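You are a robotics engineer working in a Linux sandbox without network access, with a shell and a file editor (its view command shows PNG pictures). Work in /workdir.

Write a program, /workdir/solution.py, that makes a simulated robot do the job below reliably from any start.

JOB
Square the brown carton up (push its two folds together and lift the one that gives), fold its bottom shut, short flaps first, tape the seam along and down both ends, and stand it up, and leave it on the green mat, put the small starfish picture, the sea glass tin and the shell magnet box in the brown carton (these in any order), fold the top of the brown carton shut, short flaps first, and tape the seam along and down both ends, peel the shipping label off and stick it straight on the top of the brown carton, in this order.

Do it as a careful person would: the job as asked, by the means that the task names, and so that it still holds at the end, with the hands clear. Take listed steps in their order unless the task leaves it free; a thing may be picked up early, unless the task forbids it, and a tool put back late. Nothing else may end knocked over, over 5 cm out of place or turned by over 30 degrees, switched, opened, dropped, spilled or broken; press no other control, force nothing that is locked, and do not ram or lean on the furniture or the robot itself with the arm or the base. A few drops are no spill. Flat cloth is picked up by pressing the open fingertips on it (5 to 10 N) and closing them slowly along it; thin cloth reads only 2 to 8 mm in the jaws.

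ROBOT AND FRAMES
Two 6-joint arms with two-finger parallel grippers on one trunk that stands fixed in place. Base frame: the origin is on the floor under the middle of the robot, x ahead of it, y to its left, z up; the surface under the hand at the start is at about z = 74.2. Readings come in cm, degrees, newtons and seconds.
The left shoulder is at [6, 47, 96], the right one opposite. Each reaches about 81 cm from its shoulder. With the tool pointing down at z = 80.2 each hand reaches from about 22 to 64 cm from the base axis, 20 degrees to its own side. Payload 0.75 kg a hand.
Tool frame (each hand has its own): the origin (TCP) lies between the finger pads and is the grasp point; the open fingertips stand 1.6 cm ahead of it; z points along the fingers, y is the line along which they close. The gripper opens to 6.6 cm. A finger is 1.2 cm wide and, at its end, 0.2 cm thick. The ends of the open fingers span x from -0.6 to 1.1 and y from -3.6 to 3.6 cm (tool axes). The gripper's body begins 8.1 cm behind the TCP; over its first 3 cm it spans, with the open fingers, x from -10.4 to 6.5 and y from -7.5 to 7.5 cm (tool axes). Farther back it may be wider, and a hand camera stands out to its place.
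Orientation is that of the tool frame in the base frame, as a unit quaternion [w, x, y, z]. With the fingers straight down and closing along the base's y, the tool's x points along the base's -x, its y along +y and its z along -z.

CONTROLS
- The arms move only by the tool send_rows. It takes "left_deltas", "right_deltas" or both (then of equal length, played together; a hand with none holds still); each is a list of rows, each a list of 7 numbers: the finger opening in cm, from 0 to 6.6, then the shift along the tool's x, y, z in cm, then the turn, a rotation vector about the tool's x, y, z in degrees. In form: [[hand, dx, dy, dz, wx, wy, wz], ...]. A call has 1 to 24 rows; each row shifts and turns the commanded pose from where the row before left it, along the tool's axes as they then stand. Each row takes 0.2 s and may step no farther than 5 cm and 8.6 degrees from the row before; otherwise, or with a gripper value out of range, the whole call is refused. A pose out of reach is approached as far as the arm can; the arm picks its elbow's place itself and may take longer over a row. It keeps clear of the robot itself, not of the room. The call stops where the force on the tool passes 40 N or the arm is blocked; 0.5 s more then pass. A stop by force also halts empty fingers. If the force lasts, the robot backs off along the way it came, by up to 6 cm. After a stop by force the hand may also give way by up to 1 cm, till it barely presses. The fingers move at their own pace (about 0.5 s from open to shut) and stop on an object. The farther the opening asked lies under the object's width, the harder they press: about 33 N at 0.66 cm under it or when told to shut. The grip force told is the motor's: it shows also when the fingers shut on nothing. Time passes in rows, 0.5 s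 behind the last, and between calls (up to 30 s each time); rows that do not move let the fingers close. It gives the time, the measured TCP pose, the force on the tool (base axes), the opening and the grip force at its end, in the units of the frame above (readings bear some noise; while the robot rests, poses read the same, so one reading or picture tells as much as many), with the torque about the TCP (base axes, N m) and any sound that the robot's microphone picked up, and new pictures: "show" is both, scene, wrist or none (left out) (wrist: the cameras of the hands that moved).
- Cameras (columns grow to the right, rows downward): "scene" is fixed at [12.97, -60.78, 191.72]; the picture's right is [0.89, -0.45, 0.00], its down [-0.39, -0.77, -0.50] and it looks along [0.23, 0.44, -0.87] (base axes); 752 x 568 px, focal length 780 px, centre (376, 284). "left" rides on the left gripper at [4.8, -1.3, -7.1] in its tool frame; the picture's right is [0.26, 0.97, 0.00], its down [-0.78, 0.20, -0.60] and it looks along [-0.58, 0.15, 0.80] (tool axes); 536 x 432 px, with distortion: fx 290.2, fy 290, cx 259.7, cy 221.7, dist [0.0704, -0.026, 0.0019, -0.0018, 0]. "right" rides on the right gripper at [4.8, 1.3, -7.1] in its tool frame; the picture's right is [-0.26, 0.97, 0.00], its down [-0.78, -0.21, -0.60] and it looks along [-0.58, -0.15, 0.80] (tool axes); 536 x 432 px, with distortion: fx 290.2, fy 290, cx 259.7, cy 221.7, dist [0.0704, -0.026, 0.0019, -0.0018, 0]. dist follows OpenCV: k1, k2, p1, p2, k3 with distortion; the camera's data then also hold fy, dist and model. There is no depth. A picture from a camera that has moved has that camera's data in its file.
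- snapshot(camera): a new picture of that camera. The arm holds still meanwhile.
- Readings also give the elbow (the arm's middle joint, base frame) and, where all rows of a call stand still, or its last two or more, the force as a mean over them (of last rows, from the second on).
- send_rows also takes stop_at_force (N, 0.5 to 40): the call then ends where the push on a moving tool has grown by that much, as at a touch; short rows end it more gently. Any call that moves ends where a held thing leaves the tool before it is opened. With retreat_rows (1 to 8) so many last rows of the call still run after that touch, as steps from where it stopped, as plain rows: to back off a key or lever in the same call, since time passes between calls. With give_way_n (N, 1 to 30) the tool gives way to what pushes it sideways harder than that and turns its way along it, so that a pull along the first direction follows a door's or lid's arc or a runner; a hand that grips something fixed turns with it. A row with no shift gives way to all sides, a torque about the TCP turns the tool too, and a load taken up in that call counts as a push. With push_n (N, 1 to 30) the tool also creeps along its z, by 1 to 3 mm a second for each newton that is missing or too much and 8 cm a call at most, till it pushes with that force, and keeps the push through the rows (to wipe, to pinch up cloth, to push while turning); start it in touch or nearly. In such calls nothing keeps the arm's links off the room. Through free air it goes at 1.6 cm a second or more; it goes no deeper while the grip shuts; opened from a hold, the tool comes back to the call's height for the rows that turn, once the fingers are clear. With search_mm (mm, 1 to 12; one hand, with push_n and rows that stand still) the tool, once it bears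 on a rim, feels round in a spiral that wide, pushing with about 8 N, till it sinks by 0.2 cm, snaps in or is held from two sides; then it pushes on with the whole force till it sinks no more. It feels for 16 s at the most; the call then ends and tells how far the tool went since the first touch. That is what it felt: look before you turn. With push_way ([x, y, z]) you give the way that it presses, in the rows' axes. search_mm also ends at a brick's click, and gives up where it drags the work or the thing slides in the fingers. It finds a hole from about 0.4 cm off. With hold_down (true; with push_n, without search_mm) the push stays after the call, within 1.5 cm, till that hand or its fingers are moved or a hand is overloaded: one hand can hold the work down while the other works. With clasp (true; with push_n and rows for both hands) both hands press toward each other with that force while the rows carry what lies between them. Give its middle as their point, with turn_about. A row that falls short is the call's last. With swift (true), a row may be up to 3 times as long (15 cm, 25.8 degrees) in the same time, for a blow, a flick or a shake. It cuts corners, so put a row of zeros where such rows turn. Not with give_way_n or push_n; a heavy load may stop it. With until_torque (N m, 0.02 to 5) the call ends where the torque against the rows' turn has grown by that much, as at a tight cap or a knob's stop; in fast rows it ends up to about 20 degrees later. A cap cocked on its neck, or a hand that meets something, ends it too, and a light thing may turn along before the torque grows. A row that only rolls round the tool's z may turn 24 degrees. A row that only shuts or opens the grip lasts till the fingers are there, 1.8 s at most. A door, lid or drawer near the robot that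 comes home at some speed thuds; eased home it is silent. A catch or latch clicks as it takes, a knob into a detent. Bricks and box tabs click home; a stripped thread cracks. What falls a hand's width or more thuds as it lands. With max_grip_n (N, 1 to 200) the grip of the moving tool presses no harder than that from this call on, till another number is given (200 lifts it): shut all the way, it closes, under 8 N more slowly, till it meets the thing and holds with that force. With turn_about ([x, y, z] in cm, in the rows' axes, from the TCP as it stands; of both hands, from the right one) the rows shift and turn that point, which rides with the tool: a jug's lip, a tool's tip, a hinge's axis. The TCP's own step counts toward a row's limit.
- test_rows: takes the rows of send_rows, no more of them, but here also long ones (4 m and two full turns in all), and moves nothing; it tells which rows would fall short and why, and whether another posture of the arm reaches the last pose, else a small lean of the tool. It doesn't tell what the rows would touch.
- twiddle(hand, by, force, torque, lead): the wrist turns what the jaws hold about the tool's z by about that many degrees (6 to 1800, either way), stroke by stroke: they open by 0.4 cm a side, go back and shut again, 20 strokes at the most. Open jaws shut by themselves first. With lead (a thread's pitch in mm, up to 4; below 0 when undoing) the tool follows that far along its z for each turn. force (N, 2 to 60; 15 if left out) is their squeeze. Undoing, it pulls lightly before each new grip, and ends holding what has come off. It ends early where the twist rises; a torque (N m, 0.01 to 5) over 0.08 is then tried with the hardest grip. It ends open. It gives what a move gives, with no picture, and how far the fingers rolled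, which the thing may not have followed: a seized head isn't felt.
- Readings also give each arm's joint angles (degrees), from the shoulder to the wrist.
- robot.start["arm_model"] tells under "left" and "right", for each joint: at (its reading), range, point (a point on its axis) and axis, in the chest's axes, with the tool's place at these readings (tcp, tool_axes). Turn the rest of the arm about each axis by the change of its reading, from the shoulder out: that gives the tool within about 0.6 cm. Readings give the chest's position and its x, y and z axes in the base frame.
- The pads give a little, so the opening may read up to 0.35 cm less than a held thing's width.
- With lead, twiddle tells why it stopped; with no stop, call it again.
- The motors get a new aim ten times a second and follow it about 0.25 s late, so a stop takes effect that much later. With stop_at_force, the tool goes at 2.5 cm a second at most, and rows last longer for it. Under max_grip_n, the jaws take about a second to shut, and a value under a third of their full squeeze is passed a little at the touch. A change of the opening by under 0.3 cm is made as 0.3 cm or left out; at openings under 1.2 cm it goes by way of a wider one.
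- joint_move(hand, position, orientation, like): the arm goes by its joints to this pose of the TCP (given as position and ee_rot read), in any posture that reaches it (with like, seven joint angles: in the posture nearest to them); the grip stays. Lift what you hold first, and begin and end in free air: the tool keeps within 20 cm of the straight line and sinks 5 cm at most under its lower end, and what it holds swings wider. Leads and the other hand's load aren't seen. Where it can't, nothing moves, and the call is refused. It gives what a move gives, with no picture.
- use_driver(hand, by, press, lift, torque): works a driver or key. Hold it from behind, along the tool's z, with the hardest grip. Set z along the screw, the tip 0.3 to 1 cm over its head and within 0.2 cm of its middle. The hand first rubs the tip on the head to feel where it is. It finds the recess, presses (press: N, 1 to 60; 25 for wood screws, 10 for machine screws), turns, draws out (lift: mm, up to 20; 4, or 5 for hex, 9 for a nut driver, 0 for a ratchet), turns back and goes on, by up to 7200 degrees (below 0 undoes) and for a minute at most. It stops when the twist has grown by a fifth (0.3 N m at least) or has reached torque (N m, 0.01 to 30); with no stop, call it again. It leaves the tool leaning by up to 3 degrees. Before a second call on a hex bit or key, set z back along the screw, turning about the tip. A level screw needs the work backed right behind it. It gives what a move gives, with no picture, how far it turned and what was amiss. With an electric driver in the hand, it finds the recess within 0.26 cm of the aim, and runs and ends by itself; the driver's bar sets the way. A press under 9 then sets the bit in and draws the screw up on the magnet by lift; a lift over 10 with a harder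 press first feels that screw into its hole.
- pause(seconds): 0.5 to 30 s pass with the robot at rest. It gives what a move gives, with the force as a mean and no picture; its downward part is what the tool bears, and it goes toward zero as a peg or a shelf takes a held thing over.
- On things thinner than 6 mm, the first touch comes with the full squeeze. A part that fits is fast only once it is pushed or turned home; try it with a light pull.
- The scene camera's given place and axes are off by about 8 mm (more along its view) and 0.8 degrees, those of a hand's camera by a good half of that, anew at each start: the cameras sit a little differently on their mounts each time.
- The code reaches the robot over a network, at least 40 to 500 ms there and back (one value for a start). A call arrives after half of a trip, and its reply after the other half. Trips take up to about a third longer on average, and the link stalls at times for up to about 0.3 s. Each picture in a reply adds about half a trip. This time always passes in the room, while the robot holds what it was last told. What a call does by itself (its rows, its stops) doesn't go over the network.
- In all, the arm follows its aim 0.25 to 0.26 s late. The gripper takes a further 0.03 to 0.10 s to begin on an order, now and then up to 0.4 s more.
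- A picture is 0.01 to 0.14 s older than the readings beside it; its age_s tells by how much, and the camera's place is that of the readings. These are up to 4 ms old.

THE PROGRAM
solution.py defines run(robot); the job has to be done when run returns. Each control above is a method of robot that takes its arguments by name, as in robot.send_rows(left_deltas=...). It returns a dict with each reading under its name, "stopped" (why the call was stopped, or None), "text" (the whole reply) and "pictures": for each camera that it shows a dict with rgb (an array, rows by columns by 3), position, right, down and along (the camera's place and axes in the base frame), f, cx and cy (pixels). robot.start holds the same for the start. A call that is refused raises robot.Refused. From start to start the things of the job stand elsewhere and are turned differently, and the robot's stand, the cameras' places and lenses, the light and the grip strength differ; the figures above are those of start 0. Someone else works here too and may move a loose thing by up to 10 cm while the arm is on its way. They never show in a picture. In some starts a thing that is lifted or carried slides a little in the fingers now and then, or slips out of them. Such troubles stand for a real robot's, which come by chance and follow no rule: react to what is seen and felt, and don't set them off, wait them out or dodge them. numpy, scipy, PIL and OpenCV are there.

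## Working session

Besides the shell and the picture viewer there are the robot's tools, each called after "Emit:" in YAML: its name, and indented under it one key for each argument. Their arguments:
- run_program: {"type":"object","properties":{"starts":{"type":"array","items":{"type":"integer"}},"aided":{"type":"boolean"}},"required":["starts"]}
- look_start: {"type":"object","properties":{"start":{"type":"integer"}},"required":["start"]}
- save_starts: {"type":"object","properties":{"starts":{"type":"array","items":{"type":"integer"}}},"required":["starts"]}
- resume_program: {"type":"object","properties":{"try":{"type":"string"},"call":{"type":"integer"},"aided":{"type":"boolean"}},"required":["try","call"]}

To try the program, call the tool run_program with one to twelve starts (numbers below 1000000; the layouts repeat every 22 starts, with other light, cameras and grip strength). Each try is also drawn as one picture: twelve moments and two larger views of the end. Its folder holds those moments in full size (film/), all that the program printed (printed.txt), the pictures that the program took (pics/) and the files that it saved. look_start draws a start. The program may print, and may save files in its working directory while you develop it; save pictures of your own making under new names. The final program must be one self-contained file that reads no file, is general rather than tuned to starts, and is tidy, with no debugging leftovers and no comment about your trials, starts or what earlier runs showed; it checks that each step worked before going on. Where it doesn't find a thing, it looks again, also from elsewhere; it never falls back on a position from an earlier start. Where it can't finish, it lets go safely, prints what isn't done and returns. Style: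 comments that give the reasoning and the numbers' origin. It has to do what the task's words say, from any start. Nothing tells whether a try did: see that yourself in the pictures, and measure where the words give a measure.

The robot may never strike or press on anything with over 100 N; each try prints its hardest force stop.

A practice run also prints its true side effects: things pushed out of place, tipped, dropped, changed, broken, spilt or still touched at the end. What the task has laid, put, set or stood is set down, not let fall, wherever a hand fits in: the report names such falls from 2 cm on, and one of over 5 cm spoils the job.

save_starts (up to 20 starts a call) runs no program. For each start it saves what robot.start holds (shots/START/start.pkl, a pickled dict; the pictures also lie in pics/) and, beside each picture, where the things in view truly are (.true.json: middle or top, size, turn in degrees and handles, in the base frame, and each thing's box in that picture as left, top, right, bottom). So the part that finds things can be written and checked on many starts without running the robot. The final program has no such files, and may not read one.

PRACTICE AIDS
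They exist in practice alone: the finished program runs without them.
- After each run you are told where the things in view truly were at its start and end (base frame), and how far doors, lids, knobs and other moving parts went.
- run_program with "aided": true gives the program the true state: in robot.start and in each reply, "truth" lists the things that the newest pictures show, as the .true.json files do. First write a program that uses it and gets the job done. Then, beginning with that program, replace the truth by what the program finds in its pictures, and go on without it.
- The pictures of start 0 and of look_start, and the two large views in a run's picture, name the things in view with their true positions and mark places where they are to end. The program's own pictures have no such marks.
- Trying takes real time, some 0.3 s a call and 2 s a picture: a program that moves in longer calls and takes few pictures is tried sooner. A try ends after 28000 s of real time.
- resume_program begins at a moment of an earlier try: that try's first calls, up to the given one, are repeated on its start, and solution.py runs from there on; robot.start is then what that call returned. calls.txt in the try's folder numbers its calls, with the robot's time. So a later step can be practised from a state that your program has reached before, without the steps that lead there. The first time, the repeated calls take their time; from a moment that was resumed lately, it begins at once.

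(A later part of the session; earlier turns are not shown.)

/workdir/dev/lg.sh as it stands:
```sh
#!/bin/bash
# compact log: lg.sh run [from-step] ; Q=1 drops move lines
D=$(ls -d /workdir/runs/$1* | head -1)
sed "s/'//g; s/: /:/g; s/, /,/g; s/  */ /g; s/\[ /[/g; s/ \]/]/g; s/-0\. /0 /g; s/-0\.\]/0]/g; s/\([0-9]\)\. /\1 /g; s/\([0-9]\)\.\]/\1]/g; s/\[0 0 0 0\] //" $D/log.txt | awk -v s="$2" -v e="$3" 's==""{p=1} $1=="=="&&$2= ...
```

```bash
cd /workdir; cat src/i_turn.py src/j_load.py src/k_label.py src/l_job.py src/z_run.py; cat dev/y1.py
```

```text
# ----------------------------------------------------------------------------
# Turning the carton over and opening it wide.
# ----------------------------------------------------------------------------
class Turning(Closing):
    def loading_place(self):
        """Between the arms, wholly on the mat, and within the left hand's reach from end to end."""
        return self.carton.but(x=max(38, self.mat[0, 3] - 6), y=2, turn=-85)

    def clasp_pose(self, carton, arm, roll, lift, out=0.0, pitch=10):
        """Both open fingertips on an end wall, in line with the centre of weight, with the carton rolled so far.

        Tipped by more than 12 degrees they would skid on the card.  The hands are set off sideways against
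        each other: whichever tips touch first, three of them will.
        """
        weight = 1.6  # from the walls' middle toward the top flaps
        height = carton.frame[2, 3] + (weight if carton.stance == "on bottom" else -weight)
        frame = level_pose(carton.x, carton.y, carton.turn, height + lift) @ pose(R=rot(X, roll))
        spot = arm.side * vec(-HALF_LONG - CARD - out, 1.65, 0)
        return frame @ tip_at(spot, pointing(arm.side * X, 90 - pitch * cos(roll), Z))

    def clasp_way(self, carton, arm, roll):
        """Down beside an end wall and on to it."""
        return [self.clasp_pose(carton, arm, roll, *at) for at in ((12, 2.5, 30), (1, 2), (0, 0))]

    def clasp_place(self, wanted, roll):
        """A place on the mat, near the one wanted, where the hands can come down so low."""
        def room(carton):
            return min(arm.room(self.clasp_way(carton, arm, roll), self.things()) for arm in self.arms)

        places = [wanted.changed((x, y, turn, 0)) for x in (0, -2, 2) for y in (0, -2, -4, -6) for turn in (0, 10, -10)]
        places.sort(key=lambda c: 2 * abs(c.x - wanted.x) + abs(c.y - wanted.y) + abs(c.turn - wanted.turn) / 4)
        return max(places, key=lambda carton: min(room(carton), 0.5))

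    def turning_paths(self, carton, goal):
        def path(arm, sense):
            # 7 cm up, the flaps swing clear of the mat and the hands of what lies beside it.
            way = vec(goal.x - carton.x, goal.y - carton.y, goal.turn - carton.turn, 0)
            rolling = [self.clasp_pose(carton.changed(way * roll / 180), arm, sense * roll, 7) for roll in range(0, 181, 15)]
            return self.clasp_way(carton, arm, 0) + rolling + [self.clasp_pose(goal, arm, 180, 1.5)] + self.clasp_way(goal, arm, 180)[::-1]

        options = [{arm: path(arm, sense) for arm in self.arms} for sense in (1, -1)]
        return max(options, key=lambda paths: min(arm.posture(path)[1] for arm, path in paths.items()))

    def turn_over(self):
        def run(part, step, turn=5, **options):
            self.go({arm: path[part] for arm, path in paths.items()}, step, turn, **options)

        if self.carton.stance == "on bottom":
            return
        self.slide_carton(self.clasp_place(self.loading_place().but(y=-2), 0))
        goal = self.clasp_place(self.loading_place().but(stance="on bottom", flaps=(0, 0, 0, 0)), 180)
        paths = self.reach_for_carton(lambda carton: self.turning_paths(carton, goal), 6.6)
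        run(1, 1.5)
        self.settle(*self.arms)
        run(2, 0.5)
        self.press(self.from_both_sides((14, 0, 0)))
        for part in (np.s_[3:6], np.s_[6:13], np.s_[13:-3]):
            run(part, 1.2)
            if norm(place(self.left.read, TIP) - place(self.right.read, TIP)) < 2 * HALF_LONG - 2:
                raise Slipped("the carton slipped from between the hands")
        run(-3, 0.4)
        run(-2, 0.5, push=self.from_both_sides((0, 0, 0)))
        run(-1, 2)
        self.carton = goal
        self.park(*self.arms)
        self.find_carton(flaps=(3, 3, 3, 3))

    def spread_long_flaps(self):
        """The hand's cameras need the room.  Both at once and by their middles, or the carton would slide or spin."""
        def pose_for(carton, arm, angle, gap=0.0):
            return self.bending_pose(carton, arm.side * vec(-1, HALF_SHORT, 0), -arm.side * X, arm.side * Y, angle, gap, 36)

        if max(self.carton.flaps[2:]) < -30:
            return
        self.pinch_and_bend(pose_for, Y, self.loading_place())
        self.crease(pose_for, Y, 96)
        self.carton = self.carton.but(flaps=(0, 0, -52, -52))
        self.park(*self.arms)
        self.find_carton(flaps=(0.1, 0.1, 15, 15))
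        if max(self.carton.flaps[2:]) > -30:
            raise Trouble("the long flaps do not stay spread")


# ----------------------------------------------------------------------------
# Putting the three things in: side by side, across the carton.
# ----------------------------------------------------------------------------
# Place along the carton, and the hand's lean toward the middle that keeps its body off the short flap.
SLOTS = {PICTURE: (6.6, 20), MAGNETS: (-6.6, -20), TIN: (0, 0)}
PITCH = 6  # toward the camera's side, which leaves both cameras the same room over the long flaps


class Loading(Turning):
    item = None  # what the left hand holds: its kind, where it lay and the way down to there
    covered = 0  # see floor_covered()

    def picking_path(self, kind, M):
        """Over a thing and down round its long sides, as upright as its neighbours allow."""
        def path(turn, pitch, lean):
            R = rot(X, lean) @ pointing(-X, PITCH + pitch, X)
            grip = M @ level_pose(0, 0, turn) @ tip_at(Z * (TABLE + 2 * kind.boxes[0][1][2] - 2.1), R)
            return [grip @ pose((3, 0, -11)), grip @ pose(-4 * Z), grip]

        slants = sorted(((pitch, lean) for pitch in range(-40, 31, 10) for lean in (0, 10, -10)), key=norm)
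        paths = [path(turn, *slant) for slant in slants for turn in range(0, 360, 30 if kind is TIN else 180)]
        return self.left.roomiest(paths, self.things(but=kind) + self.carton.boxes(), 1)

    def pick_up(self, kind):
        """Returns the thing's corners in the tool frame."""
        left, (body, half) = self.left, kind.boxes[0]
        path = self.reach_for(left, kind, lambda M: self.picking_path(kind, M), 6.6)
        self.go({left: path[1]}, 1.5)
        self.settle(left, within=0.15)
        self.go({left: path[2]}, 0.7)
        self.settle(left, within=0.15)
        self.set_grip(0, left, max_grip_n=22)
        corners = block(inv(left.read) @ self.places[kind] @ body, half)
        self.item = kind, self.places.pop(kind), path
        left.carry(2 * half[1] - 0.9, np.column_stack([corners, np.ones(len(corners))]))
        self.nudge(left, 2 * Z, 0.7)
        self.nudge(left, 6 * Z, 1.5)
        return corners

    def slot_path(self, carton, kind, corners):
        """From above the flaps down to where the thing's lowest corner is just over the floor."""
        along, lean = SLOTS[kind]
        floor = MAT + CARD * (2 if along else 1) + 0.25  # the short flaps do not reach to the middle

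        def path(side, back):
            R = rot(Z, carton.turn) @ rot(Y, -lean) @ pointing(-side * Y, PITCH, side * Y)
            spots = corners @ R.T
            at = place(carton.frame, (along, 0, 0)) - spots.mean(0)
            down = pose((at[0], at[1], floor - spots[:, 2].min()), R)
            above = tip_at(place(carton.rim, (0, 0, FLAP + 4.5)), rot(carton.frame[:3, 1], lean - back) @ R)
            return [above] + [down @ pose(-up * Z) for up in (7, 2.5, 0)]

        return self.left.roomiest([path(side, back) for back in (10, 20, 30) for side in (-1, 1)], [], 2)

    def put_in(self, kind):
        left = self.left
        corners = self.pick_up(kind)
        path = self.reach_for_carton(lambda carton: {left: self.slot_path(carton, kind, corners)}, 0)[left]
        self.go({left: path[1:3]}, 1.2)
        self.settle(left)
        self.go({left: path[3]}, 0.5)
        self.settle(left, within=0.3)
        self.let_item_go()
        self.go({left: path[2::-1]}, 1.2)

    def let_item_go(self, least=0.0):
        self.item = None
        self.left.carry()
        self.set_grip(np.clip(self.left.width + 1, least, 6.6), self.left)

    def put_item_back(self):
        (kind, home, path), left = self.item, self.left
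        self.approach({left: path}, 0)
        self.go({left: path[1:]}, 0.7)
        self.let_item_go()
        self.places[kind] = home
        self.go({left: path[1::-1]}, 1.5)

    def floor_covered(self):
        """The area in cm2 that things cover of the carton's floor: they are paler and less brown than it."""
        view = self.look_from(self.left, self.carton.frame[:3, 3], 33)
        if view is None:
            raise Trouble("there is no looking into the carton")
        spots = place(self.carton.frame, slab(np.arange(-10.5, 10.6, 0.25), np.arange(-6.5, 6.6, 0.25), -1.7))[None]
        brown, shade, clear = (view.sample(image, spots) for image in (view.redness - view.blueness, view.shade, view.clear))
        floor = brown > np.percentile(brown, 75) - 0.2
        return (~floor * (shade > np.percentile(shade[floor], 25)) * clear).sum() / 16

    def load(self):
        left = self.left
        for kind in ITEMS:
            for _ in range(6):
                if kind not in self.places:
                    break
                try:
                    self.put_in(kind)
                except Slipped:
                    self.let_item_go(5.5)
                    self.go({left: left.aim @ pose(-5 * Z)})
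                fallen, covered = pose((*left.read[:2, 3], 0)), self.floor_covered()
                if covered > self.covered + 10:  # the tin, which is the smallest, covers 25
                    self.covered = covered
                else:
                    self.places[kind] = fallen
                    self.survey(left, [kind])
            else:
                raise Trouble("the %s could not be put in" % kind.name)
        self.park(left)


# ----------------------------------------------------------------------------
# The label.  A point of its way is (x, z, slope): where the pinched spot is, from
# the middle of the flat label, and how steeply the label runs down from there.
# ----------------------------------------------------------------------------
PINCH = (-4, 0.1, 15)
# The 9.7 cm beyond the pinch do not stretch, and droop by 14 degrees: both ways keep them just taut.
PEELING = ((-3.8, 1, 25), (-3, 2.5, 30), (-2, 4, 30), (-0.5, 6, 30), (1, 8, 30), (1.5, 12, 25))
LAYING = ((-1.9, 9, 25), (-1.9, 5.9, 25), (-2.8, 4.3, 25), (-3.5, 2.7, 25), (-3.9, 1.3, 23), (-4.1, 0.6, 22))
LEAVING = ((-4.1, 1.3, 22), (-8, 1.6, 22), (-11, 5, 22))
# One finger above the label and one under it, from straight ahead or aslant, with the camera on either side.
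HOLDS = [tip_at(0 * Z, rot(Z, turn) @ axes(X, x=side * Y)) for turn in (0, -15, 15, -30, 30, -45, 45) for side in (1, -1)]


def label_way(frame, points, hold):
    return [frame @ pose((x, 0, z), rot(Y, slope)) @ hold for x, z, slope in points]


class Labelling(Loading):
    hold = None  # the left tool's pose on the label while it has it

    def peeling_path(self, M, hold):
        path = label_way(shifted(M, LABEL.level * Z), ((-6, 9, 55), (-9, 1.5, 15), (-7.2, 0.8, 15), PINCH) + PEELING, hold)
        # The first pose has the whole label in the camera's view, beyond the fingers.
        return [path[0] @ pose(place(inv(path[0]) @ M, (1, 0, LABEL.level)) - (-2, 0, 11))] + path[1:]

    def label_room(self, M, carton, hold):
        """Room in cm for peeling and laying."""
        left, boxes = self.left, self.things(but=LABEL)
        ways = ((self.peeling_path(M, hold), boxes + carton.boxes()), (label_way(carton.top, LAYING + LEAVING, hold), boxes))
        return min(2, *(left.room(path, boxes) for path, boxes in ways))

    def labelling_place(self):
        """Wholly on the mat, and out of the way of the hand that fetches the label."""
        best = None
        for y, turn in ((0, -60), (0, -75), (-6, -60), (-6, -75), (0, -90), (-6, -90)):
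            carton = self.carton.but(x=self.mat[0, 3] - 1, y=self.mat[1, 3] + y, turn=turn)
            room = max(self.label_room(self.places[LABEL], carton, hold) for hold in HOLDS)
            if best is None or room > best[0]:
                best = room, carton
            if room == 2:
                break
        return best[1]

    def peel_label(self):
        left = self.left

        def choose(M):
            return self.peeling_path(M, max(HOLDS, key=lambda hold: self.label_room(M, self.carton, hold)))

        self.slide_carton(self.labelling_place())
        self.park(self.right, left)
        for _ in range(3):
            path = self.reach_for(left, LABEL, choose, 6.6)
            feeder, left.grip = self.places[LABEL], 3
            self.go({left: path[1:3]}, 1.2)
            self.settle(left)
            self.go({left: path[3]}, 0.6)
            self.settle(left)
            self.set_grip(0, left, max_grip_n=200)
            self.go({left: path[4:]}, 0.4)
            if self.spot(self.look(left), LABEL, feeder[:2, 3], 2) is None:
                self.hold = inv(label_way(shifted(feeder, LABEL.level * Z), [PINCH], np.eye(4))[0]) @ path[3]
                return left.carry(balls=[(0, 0, 5, 5), (0, 0, 9, 5)])
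        raise Trouble("the label could not be peeled off")

    def rubbing_pose(self, arm, x, y, z):
        """Closed fingertips on the carton's top, with the hands leaning apart."""
        toward, camera = (rot(Z, -15) @ X, -Z) if arm is self.left else (rot(Z, -50) @ -X, -Z)
        return self.carton.top @ tip_at(vec(x, y, z), pointing(toward, 40, camera))

    def lay_label(self):
        (left, right), hold = self.arms, self.hold
        if hold is None:
            return
        self.reach_for_carton(lambda carton: {left: label_way(carton.top, LAYING + LEAVING, hold)}, 0)
        self.hold = None
        left.carry()
        self.settle(left)
        self.go({left: label_way(self.carton.top, LAYING[1:], hold)}, 0.4)

        # The glue also holds the lower finger, so the right hand presses the far half on before that is drawn out.
        path = [self.rubbing_pose(right, x, 0, z) for x, z in ((6, 7), (4.5, 2), (4.5, 0), (1, 0))]
        self.approach({right: path}, 0)
        self.go({right: path[1]}, 1)
        self.settle(right)
        self.go({right: path[2]}, 0.5, push={right: -3 * Z})
        self.go({right: path[3]}, 0.5, push={right: self.carton.top[:3, :3] @ vec(-3, 0, -3)})
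        left.grip = 1.5
        self.go({left: label_way(self.carton.top, LEAVING, hold)}, 0.35)
        self.let_up(right)
        self.go({right: self.rubbing_pose(right, 3, 0, 3)}, 1)

    def smooth_label(self):
        """Outward with both hands at once, so that the carton stays in its place."""
        left, right = self.arms
        self.approach({arm: [self.rubbing_pose(arm, -arm.side * x, 0, z) for x, z in ((5, 6), (5, 0), (0, 0))]
                       for arm in (right, left)}, 0)
        for middle, y in ((-1.7, 0), (0, 2.6), (1.7, -2.6)):
            def both(out, z, shift=middle):
                return {arm: self.rubbing_pose(arm, shift - arm.side * out, y, z) for arm in self.arms}

            self.go(both(2.2, 1.5), 1)
            self.settle(left, right)
            self.go(both(2.2, 0), 0.5, push=self.from_both_sides((0, 0, -2.5)))
            self.go(both(5.4, 0, 0), 0.4, push=self.from_both_sides((-3, 0, -2.5)))
            self.let_up(left, right)
            self.go(both(5.4, 2, 0), 1)
        self.go(both(7, 7, 0))
        self.park(right, left)
        self.find_carton()
        self.check_label()

    def check_label(self):
        top = self.carton.top
        stuck = Kind("label", top[2, 3], [(slab((-5.7, 5.7), (-3.8, 3.8), 0), [1])], maps=["paper"])
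        (*_, turn), score = self.look().search(stuck, top[:2, 3], 2.5, self.carton.turn + np.arange(-20, 21), 0.2)
        if score < 0.5 or abs(turn - self.carton.turn) > 10:
            raise Trouble("the label is not straight on the carton's top")


# ----------------------------------------------------------------------------
# The job.
# ----------------------------------------------------------------------------
class Job(Labelling):
    def get_ready(self):
        for arm in self.arms:
            self.anchor(arm)
        self.find_mat()
        self.calibrate(5)

    def find_things(self):
        for arm, kinds in ((self.left, ITEMS + (LABEL,)), (self.right, (GUN,))):
            self.survey(arm, kinds)
            self.park(arm)

    def steps(self):
        return [("find the mat and the carton", self.get_ready),
                ("find the tape gun, the label and the three things", self.find_things),
                ("square the carton up", self.square_up),
                ("stand it with its bottom up", self.stand_on_top_flaps),
                ("calibrate on the part of the mat that it has freed", lambda: self.calibrate(4)),
                ("fold and tape its bottom", self.close_end),
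                ("stand it up on the mat", self.turn_over),
                ("spread its long flaps", self.spread_long_flaps),
                ("put the three things in", self.load),
                ("fold and tape its top", self.close_end),
                ("peel the label off", self.peel_label),
                ("stick the label on", self.lay_label),
                ("smooth the label down", self.smooth_label)]

    def draw_back(self, arm):
        """Out of touch: back along the fingers, or with the gun up and away from the carton, as far as the range allows."""
        away = unit((arm.aim[:3, 3] - self.carton.frame[:3, 3]) * (1, 1, 0)) if self.carton else 0 * Z
        ways = [Z + away / 2, Z] if arm.weight else [-arm.aim[:3, 2], Z - arm.aim[:3, 2], Z]
        for far in (7, 4):
            for way in ways:
                path = [arm.aim, shifted(arm.aim, far * unit(way))]
                if arm.leads_into(path):
                    return self.go({arm: path[1]}, 1)

    def back_off(self):
        """After a mishap: end all pushes, put down what is held and take the hands out of the way."""
        for arm in self.arms:
            arm.push = 0 * Z
            self.anchor(arm)
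        for arm in self.arms:
            if not len(arm.load):
                arm.carry()
                self.set_grip(max(arm.grip, 2), arm)
            if np.abs(arm.q - PARK).max() > 5:
                self.draw_back(arm)
        if self.right.weight:
            self.put_gun_back()
        if self.item:
            self.put_item_back()
        self.park(self.right, self.left)

    def take_stock(self):
        """Find the carton again, with its flaps wherever the step that was broken off has left them."""
        if self.carton is None:
            return
        if self.carton.stance == "lying":
            self.find_carton(self.carton, self.carton.squared(4), self.carton.squared(SPRUNG), skew=20)
            return
        *_, near, far = flaps = self.carton.flaps
        options = [flaps, (85, 85, 45, 45)] if max(flaps[:2]) > 30 else [flaps, (60, 60, near, far)]
        self.find_carton(*(self.carton.but(flaps=flaps) for flaps in options), skew=5, flaps=(5, 5, 20, 20))

    def attempt(self, name, step):
        """Do a step, with two more tries from a clean state.  False if it stays undone."""
        for tries in range(4):
            try:
                if tries:
                    self.back_off()
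                    if tries == 3:
                        break
                    self.take_stock()
                step()
                return True
            except Exception as trouble:  # whatever it is, the hands must not be left pressing or holding
                print("Trouble on the way to %s: %s." % (name, trouble))
        return False


def run(robot):
    job = Job(robot)
    steps = job.steps()
    while steps and job.attempt(*steps[0]):
        del steps[0]
    print("Not done: %s." % "; ".join(name for name, _ in steps) if steps else "The parcel is packed, taped and labelled.")
def which(robot):
    for n in range(20):
        s=pickle.load(open('/workdir/shots/%d/start.pkl'%n,'rb'))
        if norm(np.subtract(s['left_position']+s['right_position'],robot.start['left_position']+robot.start['right_position']))<0.3 and np.abs(s['pictures']['scene']['position']-np.array(robot.start['pictures']['scene']['position'])).max()<0.02: return n
def once(cls,name,g,count=1,when=lambda *a:True):
    f=getattr(cls,name); left=[count]
    def h(s,*a,**k):
        r=f(s,*a,**k)
        if left[0] and when(s,*a): left[0]-=1; log('INJECT after',name); g(s,*a)
        return r
    setattr(cls,name,h)
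def drop(j,arm,w): j.set_grip(w,arm); j.set_grip(0,arm)
def fail(j,*a): raise Trouble('injected')
def run(robot):
    n=which(robot) if not CK else None
    j=begin(robot,Job,CK); j.exp=getattr(j,'exp',EXP.get(n,'')); log('start',n,j.exp)
    if 'G' in j.exp: once(Closing,'take_gun',lambda j:drop(j,j.right,3.2),1); once(Closing,'take_gun',lambda j:drop(j,j.right,2.6),1,lambda j:j.carton.stance=='on bottom')
    if 'I' in j.exp:
        for k in ITEMS: once(Loading,'pick_up',lambda j,k:drop(j,j.left,6),1,lambda j,a,k=k:a is k)
    if 'J' in j.exp:
        f=Closing.crease; Closing.crease=lambda s,p,w,m:f(s,p,w,128 if m>140 and s.carton.stance=='on flaps' and max(s.carton.flaps[:2])<30 else m)
    if 'F' in j.exp:
        once(Closing,'pinch_and_bend',fail); once(Closing,'find_gun_in_hand',fail); once(Loading,'pick_up',fail)
        once(Mover,'feel',fail,1,lambda j,arm,way,r:j.carton.stance=='on bottom' and way@j.carton.rim[:3,0]>0)
    names='start survey square stand calib fold turn spread load fold2 peel lay smooth'.split()
    steps(j,[(n,f) for n,(_,f) in zip(names,j.steps())],UNTIL)
EXP={2:'G',13:'G',14:'I',17:'I',8:'J',19:'F'}
CK=None; UNTIL=None; INSPECT=False
```

```bash
cd /workdir; cat dev/harness.py; cat dev/lg2.sh dev/sum.sh dev/dr.sh dev/ck.py dev/v.py; cat dev/dry.py dev/dry_a.py dev/dry_b.py; ls runs | tail -30
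```

```text
# ======================= DEV HARNESS =======================
import pickle, time, traceback, glob
np.set_printoptions(precision=1, suppress=True, linewidth=200)
import builtins
def log(*a):
    with open('log.txt','a') as f: builtins.print(*a,file=f)
def print(*a):
    import sys
    builtins.print(*a)
    if sys.exc_info()[1]: log('TROUBLE',' '.join(x.name for x in traceback.extract_tb(sys.exc_info()[2]) if x.name not in('g','h','attempt')),type(sys.exc_info()[1]).__name__,str(sys.exc_info()[1])[:150])
class Spy:
    def __init__(s,robot,n=0):
        s._r=robot; s.start=robot.start; s.Refused=robot.Refused; s.n=n; s.tr={}; s.job=None; s.rd=np.eye(4); s.quiet=False; s.last=None; s.seen(robot.start)
    def seen(s,o):
        s.fresh={t['name'].replace('brown carton ',''):dict(t) for t in o.get('truth',[])}
        j=s.job
        if j and j.sightings and 'green mat' in s.tr and j.mat is not None and hasattr(j,'calibrated'):
            T=j.mat@inv(level_pose(*s.tr['green mat']['top'][:2],0))
            for n,t in s.fresh.items():
                if n!='green mat':
                    for k in('centre','top','handles'):
                        if k in t and np.size(t[k]) and not isinstance(t[k][0],dict): t[k]=np.round(place(T,t[k]),1).tolist()
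                    if 'yaw' in t: t['yaw']+=heading(T[:,0])
        s.tr.update(s.fresh)
    def line(s):
        m='    T '+' '.join(''.join(w[0] for w in n.split()[:2])+':%.0f'%t['now'] for n,t in sorted(s.fresh.items()) if 'now' in t and abs(t['now'])>1.5 and n not in('right wall','back wall'))
        c=s.fresh.get('brown carton')
        if c: m+=' C%s y%.0f t%.0f'%(c['centre'],c['yaw'],c['tilt'])
        g=s.fresh.get('blue tape gun'); j=s.job
        if g and j and j.right.weight and g.get('handles'):
            G=inv(j.gun_grip@inv(s.rd)); h=g['handles'][0]; h=h['at'] if isinstance(h,dict) else h
            a,b=place(inv(G),vec(*g['centre']))-(0,0,76.9),place(inv(G),vec(*h))-(0,0,76.9); d=a-b
            m+=' G[%.1f %.1f %.1f] tw%.0f,%.0f'%(*a,heading(d)-heading((9.38,1.66)),heading((d[0],d[2])))
        if m!=s.last: log(m)
        s.last=m
    def __getattr__(s,name):
        def call(**kw):
            if name=='send_rows' and SHOW and not s.quiet and 'show' not in kw: kw['show']=SHOW
            o=getattr(s._r,name)(**kw); s.n+=1; s.seen(o)
            for l in o['text'].split('\n'):
                if l and not l.startswith(('left_','right_','chest','time','left joints','right joints','taken','stopped','stops so far')): log(s.n,'!!',l[:200])
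            if o.get('stopped'): log(s.n,'STOP',o['stopped'][:130])
            if name=='send_rows' and not s.quiet:
                out=''
                for a in s.job.arms:
                    if a.name+'_deltas' in kw:
                        r=a.fk(np.delete(o[a.name+'_joint angles'],2)+a.zero); p=place(r,a.point); s.rd=r if a.name=='right' else s.rd
                        out+=' %s%s e%s F%s g%.2g'%(a.name[0],np.round(p,1),np.round(p-place(a.aim,a.point),1),np.round(o[a.name+'_wrist_force']).astype(int),o[a.name+'_gripper_width'])
                log(s.n,out)
                if s.fresh: s.line()
            return o
        return call
SHOW=None
KINDS={k.name:k for k in list(globals().values()) if isinstance(k,Kind)}
def flat(v):
    if isinstance(v,Kind): return '__kind:'+v.name
    if isinstance(v,dict): return {flat(k):flat(x) for k,x in v.items()}
    if isinstance(v,(list,tuple,set)): return type(v)(flat(x) for x in v)
    if hasattr(v,'__dict__') and type(v).__name__ in globals(): return {'__cls':type(v).__name__,'__id':id(v),**flat(v.__dict__)}
    return v
def unflat(v,seen):
    if isinstance(v,str) and v.startswith('__kind:'): return KINDS[v[7:]]
    if isinstance(v,dict) and '__cls' in v:
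        if v['__id'] not in seen:
            o=seen[v['__id']]=object.__new__(globals()[v['__cls']]); o.__dict__.update({k:unflat(x,seen) for k,x in v.items() if not k.startswith('__')})
        return seen[v['__id']]
    if isinstance(v,dict): return {unflat(k,seen):unflat(x,seen) for k,x in v.items()}
    if isinstance(v,(list,tuple,set)): return type(v)(unflat(x,seen) for x in v)
    return v
def key(o): return 'ck_%s.pkl'%'_'.join('%.1f'%x for x in (*o['left_position'],*o['right_position']))
def state(j): return flat({k:v for k,v in j.__dict__.items() if k not in('robot','reply')})
def ckpt(j,name):
    pickle.dump((j.robot.n,j.reply['time_s'],name,j.robot.tr,state(j)),open('ck_%d.pkl'%j.robot.n,'wb')); log('==',name,'call',j.robot.n,'t %.0f'%j.reply['time_s'])
def begin(robot,cls,ck=None):
    spy=Spy(robot)
    if 'scene' not in spy.start.get('pictures',{}): spy.start={**spy.start,'pictures':pickle.load(open('/workdir/shots/0/start.pkl','rb'))['pictures']}
    j=cls(spy); spy.job=j; j.at=None
    if ck:
        best=None
        for f in glob.glob('/workdir/runs/%s/ck_%d.pkl'%ck if isinstance(ck,tuple) else '/workdir/runs/%s_*/ck_*.pkl'%ck):
            c=pickle.load(open(f,'rb')); d=c[4]; e=np.abs(d['left']['motors']-j.left.motors).sum()+np.abs(d['right']['motors']-j.right.motors).sum()+abs(c[1]-robot.start['time_s'])
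            if best is None or e<best[0]: best=e,f,c
        spy.n,_,name,t,d=best[2]; spy.tr={**t,**spy.tr}; j.__dict__.update(unflat(d,{})); j.at=name; j.scene_as_told=d.get('scene_as_told',j.scene); log('resumed',best[1],name,'%.1f'%best[0])
        for a in j.arms: a.__dict__.update({**Arm(a.name).__dict__,**a.__dict__})
    return j
def snap(j,c='scene'): j.robot.snapshot(camera=c); j.robot.line()
def hush(f):
    def g(s,*a,**k):
        q=s.robot.quiet; s.robot.quiet=True
        try: return f(s,*a,**k)
        finally: s.robot.quiet=q
    return g
for _n in ('travel','settle'): setattr(Mover,_n,hush(getattr(Mover,_n)))
def after(cls,name,g):
    f=getattr(cls,name)
    def h(s,*a,**k):
        t=time.process_time()
        try: r=f(s,*a,**k)
        except Trouble as e: log('  ',name,'raised',e); raise
        g(s,r,time.process_time()-t,*a,**k); return r
    setattr(cls,name,h)
def true_carton(j):
    t=j.robot.tr; c=t.get('brown carton'); i=t.get('inside')
    if not i: return ''
    s=t['left wall']['now'] if 'left wall' in t else 0
    if j.carton.stance=='lying':
        p=vec(*c['centre'])+rot(Z,c['yaw'])@X*7.5*cos(s) if 'brown carton' in j.robot.fresh else vec(*i['top'])+rot(Z,i['yaw'])@vec(7.5*cos(s),4.24,0)
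    else: p=vec(*c['centre'])+rot(Z,c['yaw']+(s if j.carton.stance=='on flaps' else -s))@X*7.6
    k=j.carton; return 'err [%.1f %.1f] turn %.1f skew %.0f'%(k.x-p[0],k.y-p[1],wrap(k.turn-(c or i)['yaw'],180),k.skew-s)+('' if 'brown carton' in j.robot.fresh else ' (stale)')
def show_carton(j,*a,**k):
    c=j.carton; log('   carton [%.1f %.1f] turn %.1f skew %.0f'%(c.x,c.y,c.turn,c.skew),np.round(c.flaps),true_carton(j),'agree %.2f'%MATCH[-1][0],'misfit %.0f'%MATCH[-1][1],'cpu %.1f'%a[1]); j.robot.line()
MATCH=[]
after(View,'match',lambda s,r,t,*a,**k: MATCH.append((r[1],s.misfit)))
after(Sight,'find_carton',show_carton); after(Sight,'find_mat',show_carton)
def _cal(j,r,t,*a):
    j.calibrated=1
    m=j.robot.tr.get('green mat'); log('   calib',[sum(s[0] is a for s in j.sightings) for a in j.arms],'mat',j.mat[:2,3]-(m['top'][:2] if m else 0),'%.1f'%heading(j.mat[:,0]),j.left.zero,j.right.zero); show_carton(j,r,t)
after(Sight,'calibrate',_cal)
TRUE={'starfish picture':'small starfish picture','tape gun':'blue tape gun'}
def _spot(j,M,t,view,kind,*a):
    T=j.robot.tr.get(TRUE.get(kind.name,kind.name))
    if M is None: log('   spot',kind.name,'none %.2f'%view.score)
    else: log('   spot',kind.name,'%.2f'%view.score,M[:2,3],'%.0f'%heading(M[:,0]),*(['err',M[:2,3]-T['centre'][:2],'%.0f'%wrap(heading(M[:,0])-T['yaw']-90*(kind is LABEL))] if T else []))
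after(Sight,'spot',_spot)
def _look(j,v,t,arm=None):
    with open('looks.pkl','ab') as f: pickle.dump((j.robot.n,arm.name if arm else 'scene',v.pose,np.packbits(v.clear>0),flat({k:x for k,x in j.__dict__.items() if k in('mat','carton','places','held')}),[(a.read,a.width,a.q_read) for a in j.arms],j.robot.fresh),f)
after(Sight,'look',_look)
def _gun(j,r,t):
    G=inv(GUN_GRIP)@j.gun_grip; log('   in hand',place(j.gun_grip,(0,0,0))-GUN_GRIP[:3,3],rot_log(G[:3,:3]),'agree %.2f'%MATCH[-1][0]); j.robot.rd=j.right.read; j.robot.line()
after(Closing,'find_gun_in_hand',_gun)
def _search(v,r,t,kind,*a):
    if kind.name=='label': log('   label on top',r[0],'%.2f'%r[1])
after(View,'search',_search)
after(Loading,'floor_covered',lambda j,r,t: log('   covered %.0f'%r))
after(Closing,'end_is_bare',lambda j,r,t,arm: log('   bare',arm.name,r))
after(Job,'back_off',lambda j,r,t: log('   backed off',j.robot.n))
def _tape(s,f=Closing.tape_up): log('== tape%s call'%('2'*(s.carton.stance=='on bottom')),s.robot.n,'t %.0f'%s.reply['time_s']); return f(s)
Closing.tape_up=_tape
def steps(j,todo,until=None):
    names=[n for n,_ in todo]
    try:
        for n,f in todo[names.index(j.at) if j.at else 0:]:
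            ckpt(j,n)
            if n==until: break
            if not j.attempt(n,f): log('GAVE UP',n); break
        else: ckpt(j,'end')
    except Exception: log(''.join(traceback.format_exc().splitlines(True)[-7:]))
#!/bin/bash
# like lg.sh with truth joined to the move line; no e[] for idle
W=${W:-200} /workdir/dev/lg.sh "$@" | awk '/^ T/{ $1=""; printf " |%s",$0; next}{printf "\n%s",$0} END{print ""}' | sed 's/ t90//; s/ \[[0-9 -]*\] err/ err/; s/ cpu.*[0-9] |/ |/; s/ cpu [0-9.]*$//' | sed "s, bb:90,,; s, fb:90,,; s, lb:90,,; s, rb:90,,; s, lw:89,,; s, lw:90,," | grep -v '^ *~\|^ *\^'
#!/bin/bash
# one or two lines per start of a batch
cd /workdir/runs; for r in $(ls -d $1_* | sort -t t -k3 -n); do echo "## ${r#*start} $(grep -h '^==' $r/log.txt | tail -1 | cut -c4-) | $(grep -h 'STOP\|thud\|INJECT\|GAVE\|bare.*True' $r/log.txt | sed 's/STOP stopped in row//; s/; the commanded.*//; s/!! heard://; s/the held thing left the tool/LEFT/; s/ hand)//' | cut -c1-60 | tr '\n' ';' | cut -c1-300)"; grep -h TROUBLE $r/log.txt | cut -c9-200; grep -q 'File "' $r/log.txt && { grep 'File "' $r/log.txt | sed 's/.*, in //' | tr '\n' ' '; grep -v '^$' $r/log.txt | tail -1 | cut -c1-200; }; done
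#!/bin/bash
# dry run from the very start on two cores, leaving solution.py as it was
cd /workdir; sed "s/^CK=.*/CK=None; UNTIL=${U:-None}; INSPECT=False/" dev/y1.py > /tmp/y.py; cat src/[a-y]_*.py dev/harness.py /tmp/y.py > tmp/solution.py
export M=${M:-8} C=${C:-1} OMP_NUM_THREADS=1 OPENBLAS_NUM_THREADS=1
echo "$@" | xargs -n1 -P2 timeout 280 python3 dev/dry.py
exec(open('/workdir/dev/v.py').read())
exec(open('/workdir/dev/harness.py').read())
def load(run,call=None):
    f=sorted(glob.glob(f'/workdir/runs/{run}*/ck_{call or "*"}.pkl'),key=lambda s:int(s.split('_')[-1][:-4]))[-1]
    c=pickle.load(open(f,'rb')); cls=[v for v in globals().values() if isinstance(v,type) and issubclass(v,Mover)]; j=object.__new__(max(cls,key=lambda c:len(c.__mro__))); j.__dict__.update(unflat(c[4],{})); j.tr=c[3]; return j
def layout(n):
    j=load('053',321); j.robot=None; T={}
    for f in glob.glob(f'/workdir/shots/{n}/pics/*.true.json'): T.update({t['name']:t for t in json.load(open(f))['things']})
    for a in j.arms: a.adjust(np.zeros(16))
    j.mat=level_pose(*T['green mat']['top'][:2],0); j.places={GUN:level_pose(*json.load(open('/workdir/dev/guns.json'))[str(n)])}
    for k in ITEMS+(LABEL,):
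        t=T.get(TRUE.get(k.name,k.name))
        if t: j.places[k]=level_pose(*t['centre'][:2],t['yaw']+90*(k is LABEL))
    return j
def looks(run):
    """[(call, camera, View, state, truth)] of a run."""
    d=glob.glob(f'/workdir/runs/{run}')[0]; out=[]; f=open(d+'/looks.pkl','rb'); cnt={}
    files={c:sorted(glob.glob(d+f'/pics/*_{c}.png'),key=lambda s:int(os.path.basename(s).split('_')[0])) for c in('scene','left','right')}
    for c in files: files[c]=[x for x in files[c] if not os.path.basename(x).startswith('000_')]
    while True:
        try: n,cam,P,clear,st,arms,tr=pickle.load(f)
        except EOFError: break
        k=cnt[cam]=cnt.get(cam,-1)+1
        def make(fn=files[cam][k],P=P,clear=clear):
            v=View(pic(fn)); v.pose=P; v.clear=np.unpackbits(clear)[:v.clear.size].reshape(v.clear.shape).astype(np.float32); v.file=fn; return v
        out.append((n,cam,make,unflat(st,{}),tr))
    return out
def at(run,step):
    for f in glob.glob(f'/workdir/runs/{run}/ck_*'):
        if pickle.load(open(f,'rb'))[2]==step: return load(run,f.split('_')[-1][:-4])
import sys,json,pickle,glob,time,os
os.chdir('/workdir')
for f in sorted(glob.glob('src/[a-y]_*.py')): exec(compile(open(f).read(),f,'exec'))
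np.set_printoptions(precision=2, suppress=True, linewidth=200)
def pic(f):
    f=f.replace('.png',''); d=json.load(open(f+'.json')); d['rgb']=cv2.imread(f+'.png')[:,:,::-1].copy(); return d
def things(s): return {t['name']:t for t in json.load(open(f'shots/{s}/pics/000_scene.true.json'))['things']}
def overlay(v,parts,col=(255,0,255)):
    im=v.rgb.copy(); p=v.paint(parts); e=cv2.morphologyEx(p,cv2.MORPH_GRADIENT,np.ones((2,2)))>0; im[e]=col; return im
def mont(ims,cols,sc=1,out='tmp/m.png'):
    ims=[cv2.resize(i,None,fx=sc,fy=sc,interpolation=cv2.INTER_AREA if sc<1 else cv2.INTER_CUBIC) for i in ims]; h=max(i.shape[0] for i in ims); w=max(i.shape[1] for i in ims)
    M=np.zeros((h*((len(ims)+cols-1)//cols),w*cols,3),'u1')
    for k,i in enumerate(ims): M[k//cols*h:k//cols*h+i.shape[0],k%cols*w:k%cols*w+i.shape[1]]=i
    cv2.imwrite(out,M[:,:,::-1])
def flat_truth(T):
    t=T['brown carton inside']; R=rot(Z,t['yaw']); c=vec(*t['top'])+R@vec(7.5,4.24,0); return Carton('lying',c[0],c[1],t['yaw'],2)
# dry run of solution.py: perception replaced by expectations. usage: dry.py start [start...]
import runpy,pickle,sys,os,json,glob,time,numpy as np
os.makedirs('/tmp/dry'+sys.argv[1],exist_ok=True); os.chdir('/tmp/dry'+sys.argv[1])
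S=runpy.run_path('/workdir/tmp/solution.py'); g=S['run'].__globals__; globals().update({k:v for k,v in g.items() if not k.startswith('__')})
def go(n):
    open('log.txt','w'); T={}
    for f in glob.glob(f'/workdir/shots/{n}/pics/*.true.json'): T.update({t['name']:t for t in json.load(open(f))['things']})
    class Fake:
        Refused=KeyError
        def __init__(s): s.start=pickle.load(open(f'/workdir/shots/{n}/start.pkl','rb')); s.start['truth']=[]; s.rows=0; s.ck()
        def ck(s):
            if 'CKP' in os.environ:
                c=pickle.load(open(glob.glob('/workdir/runs/%s*/ck_%s.pkl'%tuple(os.environ['CKP'].split(',')))[0],'rb')); s.start['time_s']=c[1]
                for a in('left','right'): s.start[a+'_joint angles']=np.insert(c[4][a]['motors'],2,0)
        def __getattr__(s,name):
            def f(**k):
                o=dict(s.start); o['text']=''; o['truth']=[]; o['stopped']=None; j=J[0]
                s.rows+=len(k.get('left_deltas',k.get('right_deltas',[]))); o['time_s']=s.rows*0.2+j.robot.n*0.8
                for a in j.arms:
                    M=a.aim; x,y,z,w=Rotation.from_matrix(M[:3,:3]).as_quat()
                    o[a.name+'_position']=M[:3,3]; o[a.name+'_ee_rot']=[w,x,y,z]; o[a.name+'_joint angles']=np.insert(a.q-a.zero,2,0); o[a.name+'_gripper_width']=max(a.grip,W.get(a.name,0.3))
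                return o
            return f
    J=[]; W={}
    def begin_(*a,**k): J.append(begin(*a,**k)); return J[0]
    g['begin']=begin_
    def find_mat(s):
        t=T['brown carton inside']; c=vec(*t['top'])+rot(Z,t['yaw'])@vec(7.5,4.24,0); s.carton=Carton('lying',c[0],c[1],t['yaw'],2); s.mat=level_pose(*T['green mat']['top'][:2],0); s.park(*s.arms)
    np.random.seed(n+100*int(os.environ.get('SEED',0)))
    def calib(s,w):
        for a in s.arms:
            if w==5: e=np.random.normal(size=16)*ARM_DOUBT*float(os.environ.get('J',1)); a.adjust(e); a.q=a.q+e[:6]
            s.park(s.other(a))
            if 'v' in os.environ.get('DRY',''):
                for q,_ in zip(s.grid_views(a),range(3)): s.travel(a,q)
        s.park(*s.arms)
    def find_carton(s,guess=None,*a,**k):
        s.carton=guess or s.carton
        st=[f.name for f in __import__('traceback').extract_stack()]
        if not any(n in st for n in('reach_for_carton','tape_seam','fold_shut')) or 'fold_long_flaps' in st and not getattr(s.carton,'j',0):
            if 'fold_long_flaps' in st and s.jit: return 0
            s.jit='fold_long_flaps' in st
            d=np.random.uniform(-1,1,4)*(1,1,3.5,0)*float(os.environ.get('J',1)); s.carton=s.carton.changed(d); return 2*s.jit
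        return 0
    Sight.jit=False
    def spot(s,view,kind,*a):
        t=T.get(TRUE.get(kind.name,kind.name)) or ((lambda p:{'centre':p[:2],'yaw':p[2]})(json.load(open('/workdir/dev/guns.json'))[str(n)]) if kind is GUN else {'centre':[30,45],'yaw':0})
        view.score=1; W['left']={TIN:5.3,MAGNETS:4.9,PICTURE:5.1}.get(kind,0.3) if s.carton.stance=='on bottom' else 0.3; W['right']=2.1 if kind is GUN else 0.3
        return level_pose(*t['centre'][:2],t['yaw']+90*(kind is LABEL))
    class V:
        score=1
        def search(s,kind,*a): return spot(J[0],s,kind)[:3,3],1
    Sight.bare_mat=lambda s,v:0
    Sight.find_mat=find_mat; Sight.calibrate=calib; Sight.find_carton=find_carton; Sight.spot=spot; Sight.look=lambda s,a=None:V()
    for f in glob.glob('/workdir/dev/dry_*.py'): exec(open(f).read(),{**globals(),**locals()})
    least={}; TW=[]
    def play(s,tracks,*a,**k):
        import traceback
        st=[f.name for f in traceback.extract_stack() if f.filename.endswith('solution.py') and f.name not in('g','h','run','steps','<lambda>','attempt','_tape','close_end')]
        if 'travel' in st and s.right in tracks and s.right.weight:
            R=s.right.frames(np.array(tracks[s.right]))[-1][1]; tw=np.abs(np.cross(s.right.balance,R[:,2])[:,1]*4).max(); TW.append(round(tw))
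        if 'travel' not in st:
            st=st[1:] if st[0]=='tape_up' else st
            for arm,Q in tracks.items():
                Q=np.array(Q); m=min((Q-arm.zero-LOW).min(),(HIGH-Q+arm.zero).min(),min(5*arm.ik(arm.fk(q))[1] for q in Q)); w=arm.weight; arm.weight=0; c=arm.clearance(Q,s.things(),fingers=False).min(); arm.weight=w; kk=('.'.join(x[:12] for x in st[:int(os.environ.get('D',1))]),arm.name[0]); least[kk]=np.minimum(least.get(kk,(99,99,99)),(m,c,np.abs(Q[:,4]).min()))
                if m<float(os.environ.get('V',-9)): mm=np.minimum(Q-arm.zero-LOW,HIGH-Q+arm.zero).min(1); print('   ',n,s.carton.stance,'.'.join(st),arm.name,'%.0f'%m,np.round(Q[mm.argmin()]),np.round(s.carton.turn))
        return PLAY(s,tracks,*a,**k)
    Mover.play=play; t0=time.time()
    S['run'](Fake()); L=open('log.txt').read()
    print(n,'%.0fs cpu'%(time.time()-t0),[l for l in L.split('\n') if l.startswith('==')][-1],'tw',*TW,' '.join('%s.%s:%.0f/%.1f/s%.0f'%(*k,*v) for k,v in least.items() if v[0]<float(os.environ.get('M',6)) or v[1]<float(os.environ.get('C',1)) or v[2]<10))
    for l in L.split('\n'):
        if l.startswith(('TROUBLE','GAVE')): builtins.print('    ',l[:200])
    if 'File "' in L: print(L[L.index('  File "'):][-700:])
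PLAY=Mover.play
for n in sys.argv[1:]: go(int(n))
def _take(s,reply,f=Mover.__dict__.get('_t0') or Mover.take):
    f(s,reply); s.heard+='rip snap' if s.right.weight and s.carton and place(inv(s.carton.rim),place(s.right.aim,s.right.point))[0]<-21 else 'rip'
if '_t0' not in Mover.__dict__: Mover._t0=Mover.take
Mover.take=_take
Mover.feel=lambda s,arm,way,reach,*a,**k:(s.go({arm:shifted(arm.aim,way*reach/2)}),True)[1]
def _fg(s):
    s.hold_gun(GUN_GRIP@pose(R=rot(Y,float(os.environ.get('SW',np.random.uniform(1,11)))))); return 0
Closing.find_gun_in_hand=_fg
Labelling.check_label=lambda s:None
def _spot(s,view,kind,*a,f=Sight.spot): return None if kind is LABEL and s.left.grip==0 else f(s,view,kind,*a)
Sight.spot=_spot
def _fc(s,n=[0]):
    s.look_from(s.left,s.carton.frame[:3,3],33) or 1/0; return 30*sum(k not in s.places for k in ITEMS)
Loading.floor_covered=_fc
V.redness=V.blueness=0; V.sample=lambda s,im,p:np.full(p.shape[1],1 if p.shape[1]==20 else 0)
def _lf(s,*a,f=Sight.__dict__.get('_lf0') or Sight.look_from):
    v=f(s,*a)
    if v is None: builtins.print('   no look',a[1],a[3:4])
    return v
if '_lf0' not in Sight.__dict__: Sight._lf0=Sight.look_from
Sight.look_from=_lf
g['EXP'].update({2:'',13:'',14:'',17:''})
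def _plan(start,goal,cl,margin=3.0,f=g.get('_plan0') or g['plan']):
    try: return f(start,goal,cl,margin)
    except Trouble:
        import traceback
        print('NOWAY',[x.name for x in traceback.extract_stack()][-6:-1],np.round(start),np.round(goal),np.round(cl(joint_line([start,goal],8)),1)); raise
g.setdefault('_plan0',g['plan']); g['plan']=_plan
074_start0
074_start1
074_start10
074_start2
074_start3
074_start7
075_start0
075_start1
075_start10
075_start11
075_start12
075_start3
075_start4
075_start5
075_start6
075_start7
075_start8
075_start9
076_start13
076_start14
076_start17
076_start19
076_start2
076_start22
076_start23
076_start25
076_start28
076_start31
076_start32
076_start8
```

```bash
cd /workdir; dev/sum.sh 076; W=220 Q=1 dev/lg2.sh 076_start31 start | cut -c1-260 | head -60
```

```text
## 2 end call 908 t 1886 | INJECT after take_gun;INJECT after take_gun;793  5 (right: the arm was blocked;
close_end _tape tape_up tape_seam find_wall Trouble the roller did not meet the carton
close_end _tape tape_up tape_seam find_wall Trouble the roller did not meet the carton
## 8 fold2 call 599 t 1234 | 481  4 (left: LEFT;GAVE UP fold2;
load put_in reach_for_carton Trouble the carton does not stay in its place
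close_end fold_shut fold_long_flaps reach_for_carton approach travel Trouble the path is out of the left arm's range
close_end fold_shut fold_long_flaps reach_for_carton approach travel Trouble the path is out of the left arm's range
close_end fold_shut fold_long_flaps reach_for_carton approach travel Trouble the path is out of the left arm's range
## 13 end call 984 t 2010 | INJECT after take_gun;520  2 (left: the force on the tool passed its limit at 41 N;INJECT after take_gun;866  7 (right: the arm was blocked;
load put_in pick_up settle play Trouble the arm was stopped: stopped in row 2 (left hand): the force on the tool passed its limit at 41 N (the readings are from after the stop); the commande
close_end _tape tape_up tape_seam find_wall Trouble the roller did not meet the carton
## 14 tape2 call 891 t 1778 | INJECT after pick_up;INJECT after pick_up;551  2 (left: the force on the tool passed its limit at 41 N;INJECT after pick_up;746  1 (right: the arm was blocked;826  22 (right: the arm was blocked;GAVE UP fold2;
load put_in settle play Trouble the arm was stopped: stopped in row 2 (left hand): the force on the tool passed its limit at 41 N (the readings are from after the stop); the commande
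close_end _tape tape_up tape_seam roll go play Shortfall the arm was stopped: stopped in row 1 (right hand): the arm was blocked; the commanded pose is now the measured one
close_end _tape tape_up tape_seam roll go play Shortfall the arm was stopped: stopped in row 22 (right hand): the arm was blocked; the commanded pose is now the measured one
close_end _tape tape_up tape_seam find_wall Trouble the roller did not meet the carton
## 17 tape call 345 t 752 | 300  1 (right: the arm was blocked;427  2 (left: the force on the tool passed its limit at 45 N;GAVE UP fold;
close_end _tape tape_up tape_seam press play Shortfall the arm was stopped: stopped in row 1 (right hand): the arm was blocked; the commanded pose is now the measured one
close_end _tape tape_up tape_seam roll go Trouble the path is out of the right arm's range
close_end fold_shut fold_long_flaps reach_for_carton approach settle play Trouble the arm was stopped: stopped in row 2 (left hand): the force on the tool passed its limit at 45 N (the reading
## 19 end call 999 t 2037 | INJECT after pinch_and_bend;INJECT after find_gun_in_hand;INJECT after pick_up;INJECT after feel;893  13 (right: the arm was blocked;
close_end fold_shut fold_short_flaps fail Trouble injected
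close_end _tape tape_up tape_seam fail Trouble injected
load put_in fail Trouble injected
close_end _tape tape_up tape_seam find_wall fail Trouble injected
## 22 end call 789 t 1699 | 478  6 (left: the force on the tool passed its limit at 46 N;
load put_in pick_up go play Trouble the arm was stopped: stopped in row 6 (left hand): the force on the tool passed its limit at 46 N (the readings are from after the stop); the commande
## 23 end call 857 t 1937 | 
load put_in reach_for_carton Trouble the carton does not stay in its place
load put_in reach_for_carton Trouble the carton does not stay in its place
## 25 end call 1114 t 2446 | 884  22 (right: the arm was blocked;
load put_in reach_for_carton Trouble the carton does not stay in its place
load put_in reach_for_carton Trouble the carton does not stay in its place
close_end _tape tape_up tape_seam find_wall Trouble the roller did not meet the carton
close_end _tape tape_up tape_seam roll go play Shortfall the arm was stopped: stopped in row 22 (right hand): the arm was blocked; the commanded pose is now the measured one
## 28 end call 779 t 1660 | 
## 31 square call 121 t 252 | 132  3 (right: the force on the tool passed its limit at 42 ;156  3 (right: the force on the tool passed its limit at 44 ;179  6 (right: the force on the tool passed its limit at 47 ;GAVE UP square;
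square_up slide_carton press play Trouble the arm was stopped: stopped in row 3 (right hand): the force on the tool passed its limit at 42 N (the readings are from after the stop); the command
square_up slide_carton press play Trouble the arm was stopped: stopped in row 3 (right hand): the force on the tool passed its limit at 44 N (the readings are from after the stop); the command
square_up slide_carton go play Trouble the arm was stopped: stopped in row 6 (right hand): the force on the tool passed its limit at 47 N (the readings are from after the stop); the command
## 32 tape2 call 808 t 1707 | 659  thud;659  9 (right: LEFT;GAVE UP fold2;
close_end _tape tape_up put_gun_back bring_gun_home survey Trouble the tape gun was not found
close_end _tape tape_up take_gun reach_for survey Trouble the tape gun was not found
close_end _tape tape_up take_gun reach_for survey Trouble the tape gun was not found

== start call 0 t 0
 carton [36.8 -2.6] turn -99.2 skew 2 err [-0.9 -0.6] turn 0.8 skew 0 agree 0.96 misfit 3505 | C[39.0,5.4,74.4] y-100 t0
 calib [5,3] mat [1.4 1] 1.0 [-0.5 0.1 -0.5 -1.3 -0.9 -4.3] [-0.8 -3.1 0.4 1.1 0.5 1.2]
 carton [38.9 -1.0] turn -99.1 skew 4 err [1.2 0.9] turn 0.9 skew 2 agree 0.96 misfit 2088
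== survey call 106 t 217
 spot starfish picture 0.71 [24.8 29] 4 err [0 0] 0
 spot shell magnet box none 0.42
 spot sea glass tin 0.96 [33.8 41.4] 1 err [0 0] -101
 spot shipping label none 0.54
 spot starfish picture none 0.50
 spot shell magnet box 0.70 [53.5 43.8] 116 err [0 0.1] 0
 spot sea glass tin none 0.22
 spot shipping label 0.73 [49.1 30.4] -2 err [0 -0.1] -2
 spot tape gun 0.95 [42.4 -36.8] 19 err [-1.4 -1.6] 1
== square call 121 t 252
 carton [39.0 -1.1] turn -99.1 skew 4 err [-0.1 -0.1] turn -0.0 skew 2 agree 0.96 misfit 1609 | lw:2 C[40.9,7.1,74.7] y-99 t2
132 STOP stopped in row 3 (right hand):the force on the tool passed its limit at 42 N (the readings are from after the stop); the commande | lw:2 C[40.9,7.2,74.7] y-99 t2
TROUBLE square_up slide_carton press play Trouble the arm was stopped:stopped in row 3 (right hand):the force on the tool passed its limit at 42 N (the readings are from after the stop); the command | lw:2 C[40.8,7.1,74.6] y-98 t1 | lw:2 C[40.5,7.2,74.8] y-97 
 backed off 142
 carton [39.0 -0.2] turn -100.3 skew 5 err [-0.2 -0.1] turn -0.2 skew 3 agree 0.90 misfit 5546 | C[40.5,7.3,74.4] y-100 t0
 carton [39.1 -0.2] turn -99.9 skew 5 err [-0.1 -0.1] turn 0.1 skew 3 agree 0.96 misfit 1568 | lw:2 C[41.1,8.0,74.7] y-100 t2
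156 STOP stopped in row 3 (right hand):the force on the tool passed its limit at 44 N (the readings are from after the stop); the commande | lw:2 C[41.2,8.0,74.7] y-100 t2
TROUBLE square_up slide_carton press play Trouble the arm was stopped:stopped in row 3 (right hand):the force on the tool passed its limit at 44 N (the readings are from after the stop); the command | lw:2 C[41.1,8.0,74.6] y-99 t1 | lw:2 C[40.7,8.1,74.8] y-98 
 backed off 166
 carton [39.0 0.6] turn -100.8 skew 5 err [-0.2 -0.1] turn 0.2 skew 3 agree 0.90 misfit 5170 | C[40.7,8.1,74.4] y-101 t0
 carton [39.2 0.6] turn -100.6 skew 5 err [-0.1 -0.1] turn 0.5 skew 3 agree 0.96 misfit 1515 | lw:2 C[40.7,8.1,74.4] y-101 t0
179 STOP stopped in row 6 (right hand):the force on the tool passed its limit at 47 N (the readings are from after the stop); the commande | lw:2 C[41.2,8.8,74.7] y-100 t2
TROUBLE square_up slide_carton go play Trouble the arm was stopped:stopped in row 6 (right hand):the force on the tool passed its limit at 47 N (the readings are from after the stop); the command | lw:2 C[41.0,8.8,74.5] y-100 t1 | lw:2 C[40.9,8.8,74.8] y-99 t2
 backed off 189
GAVE UP square
```

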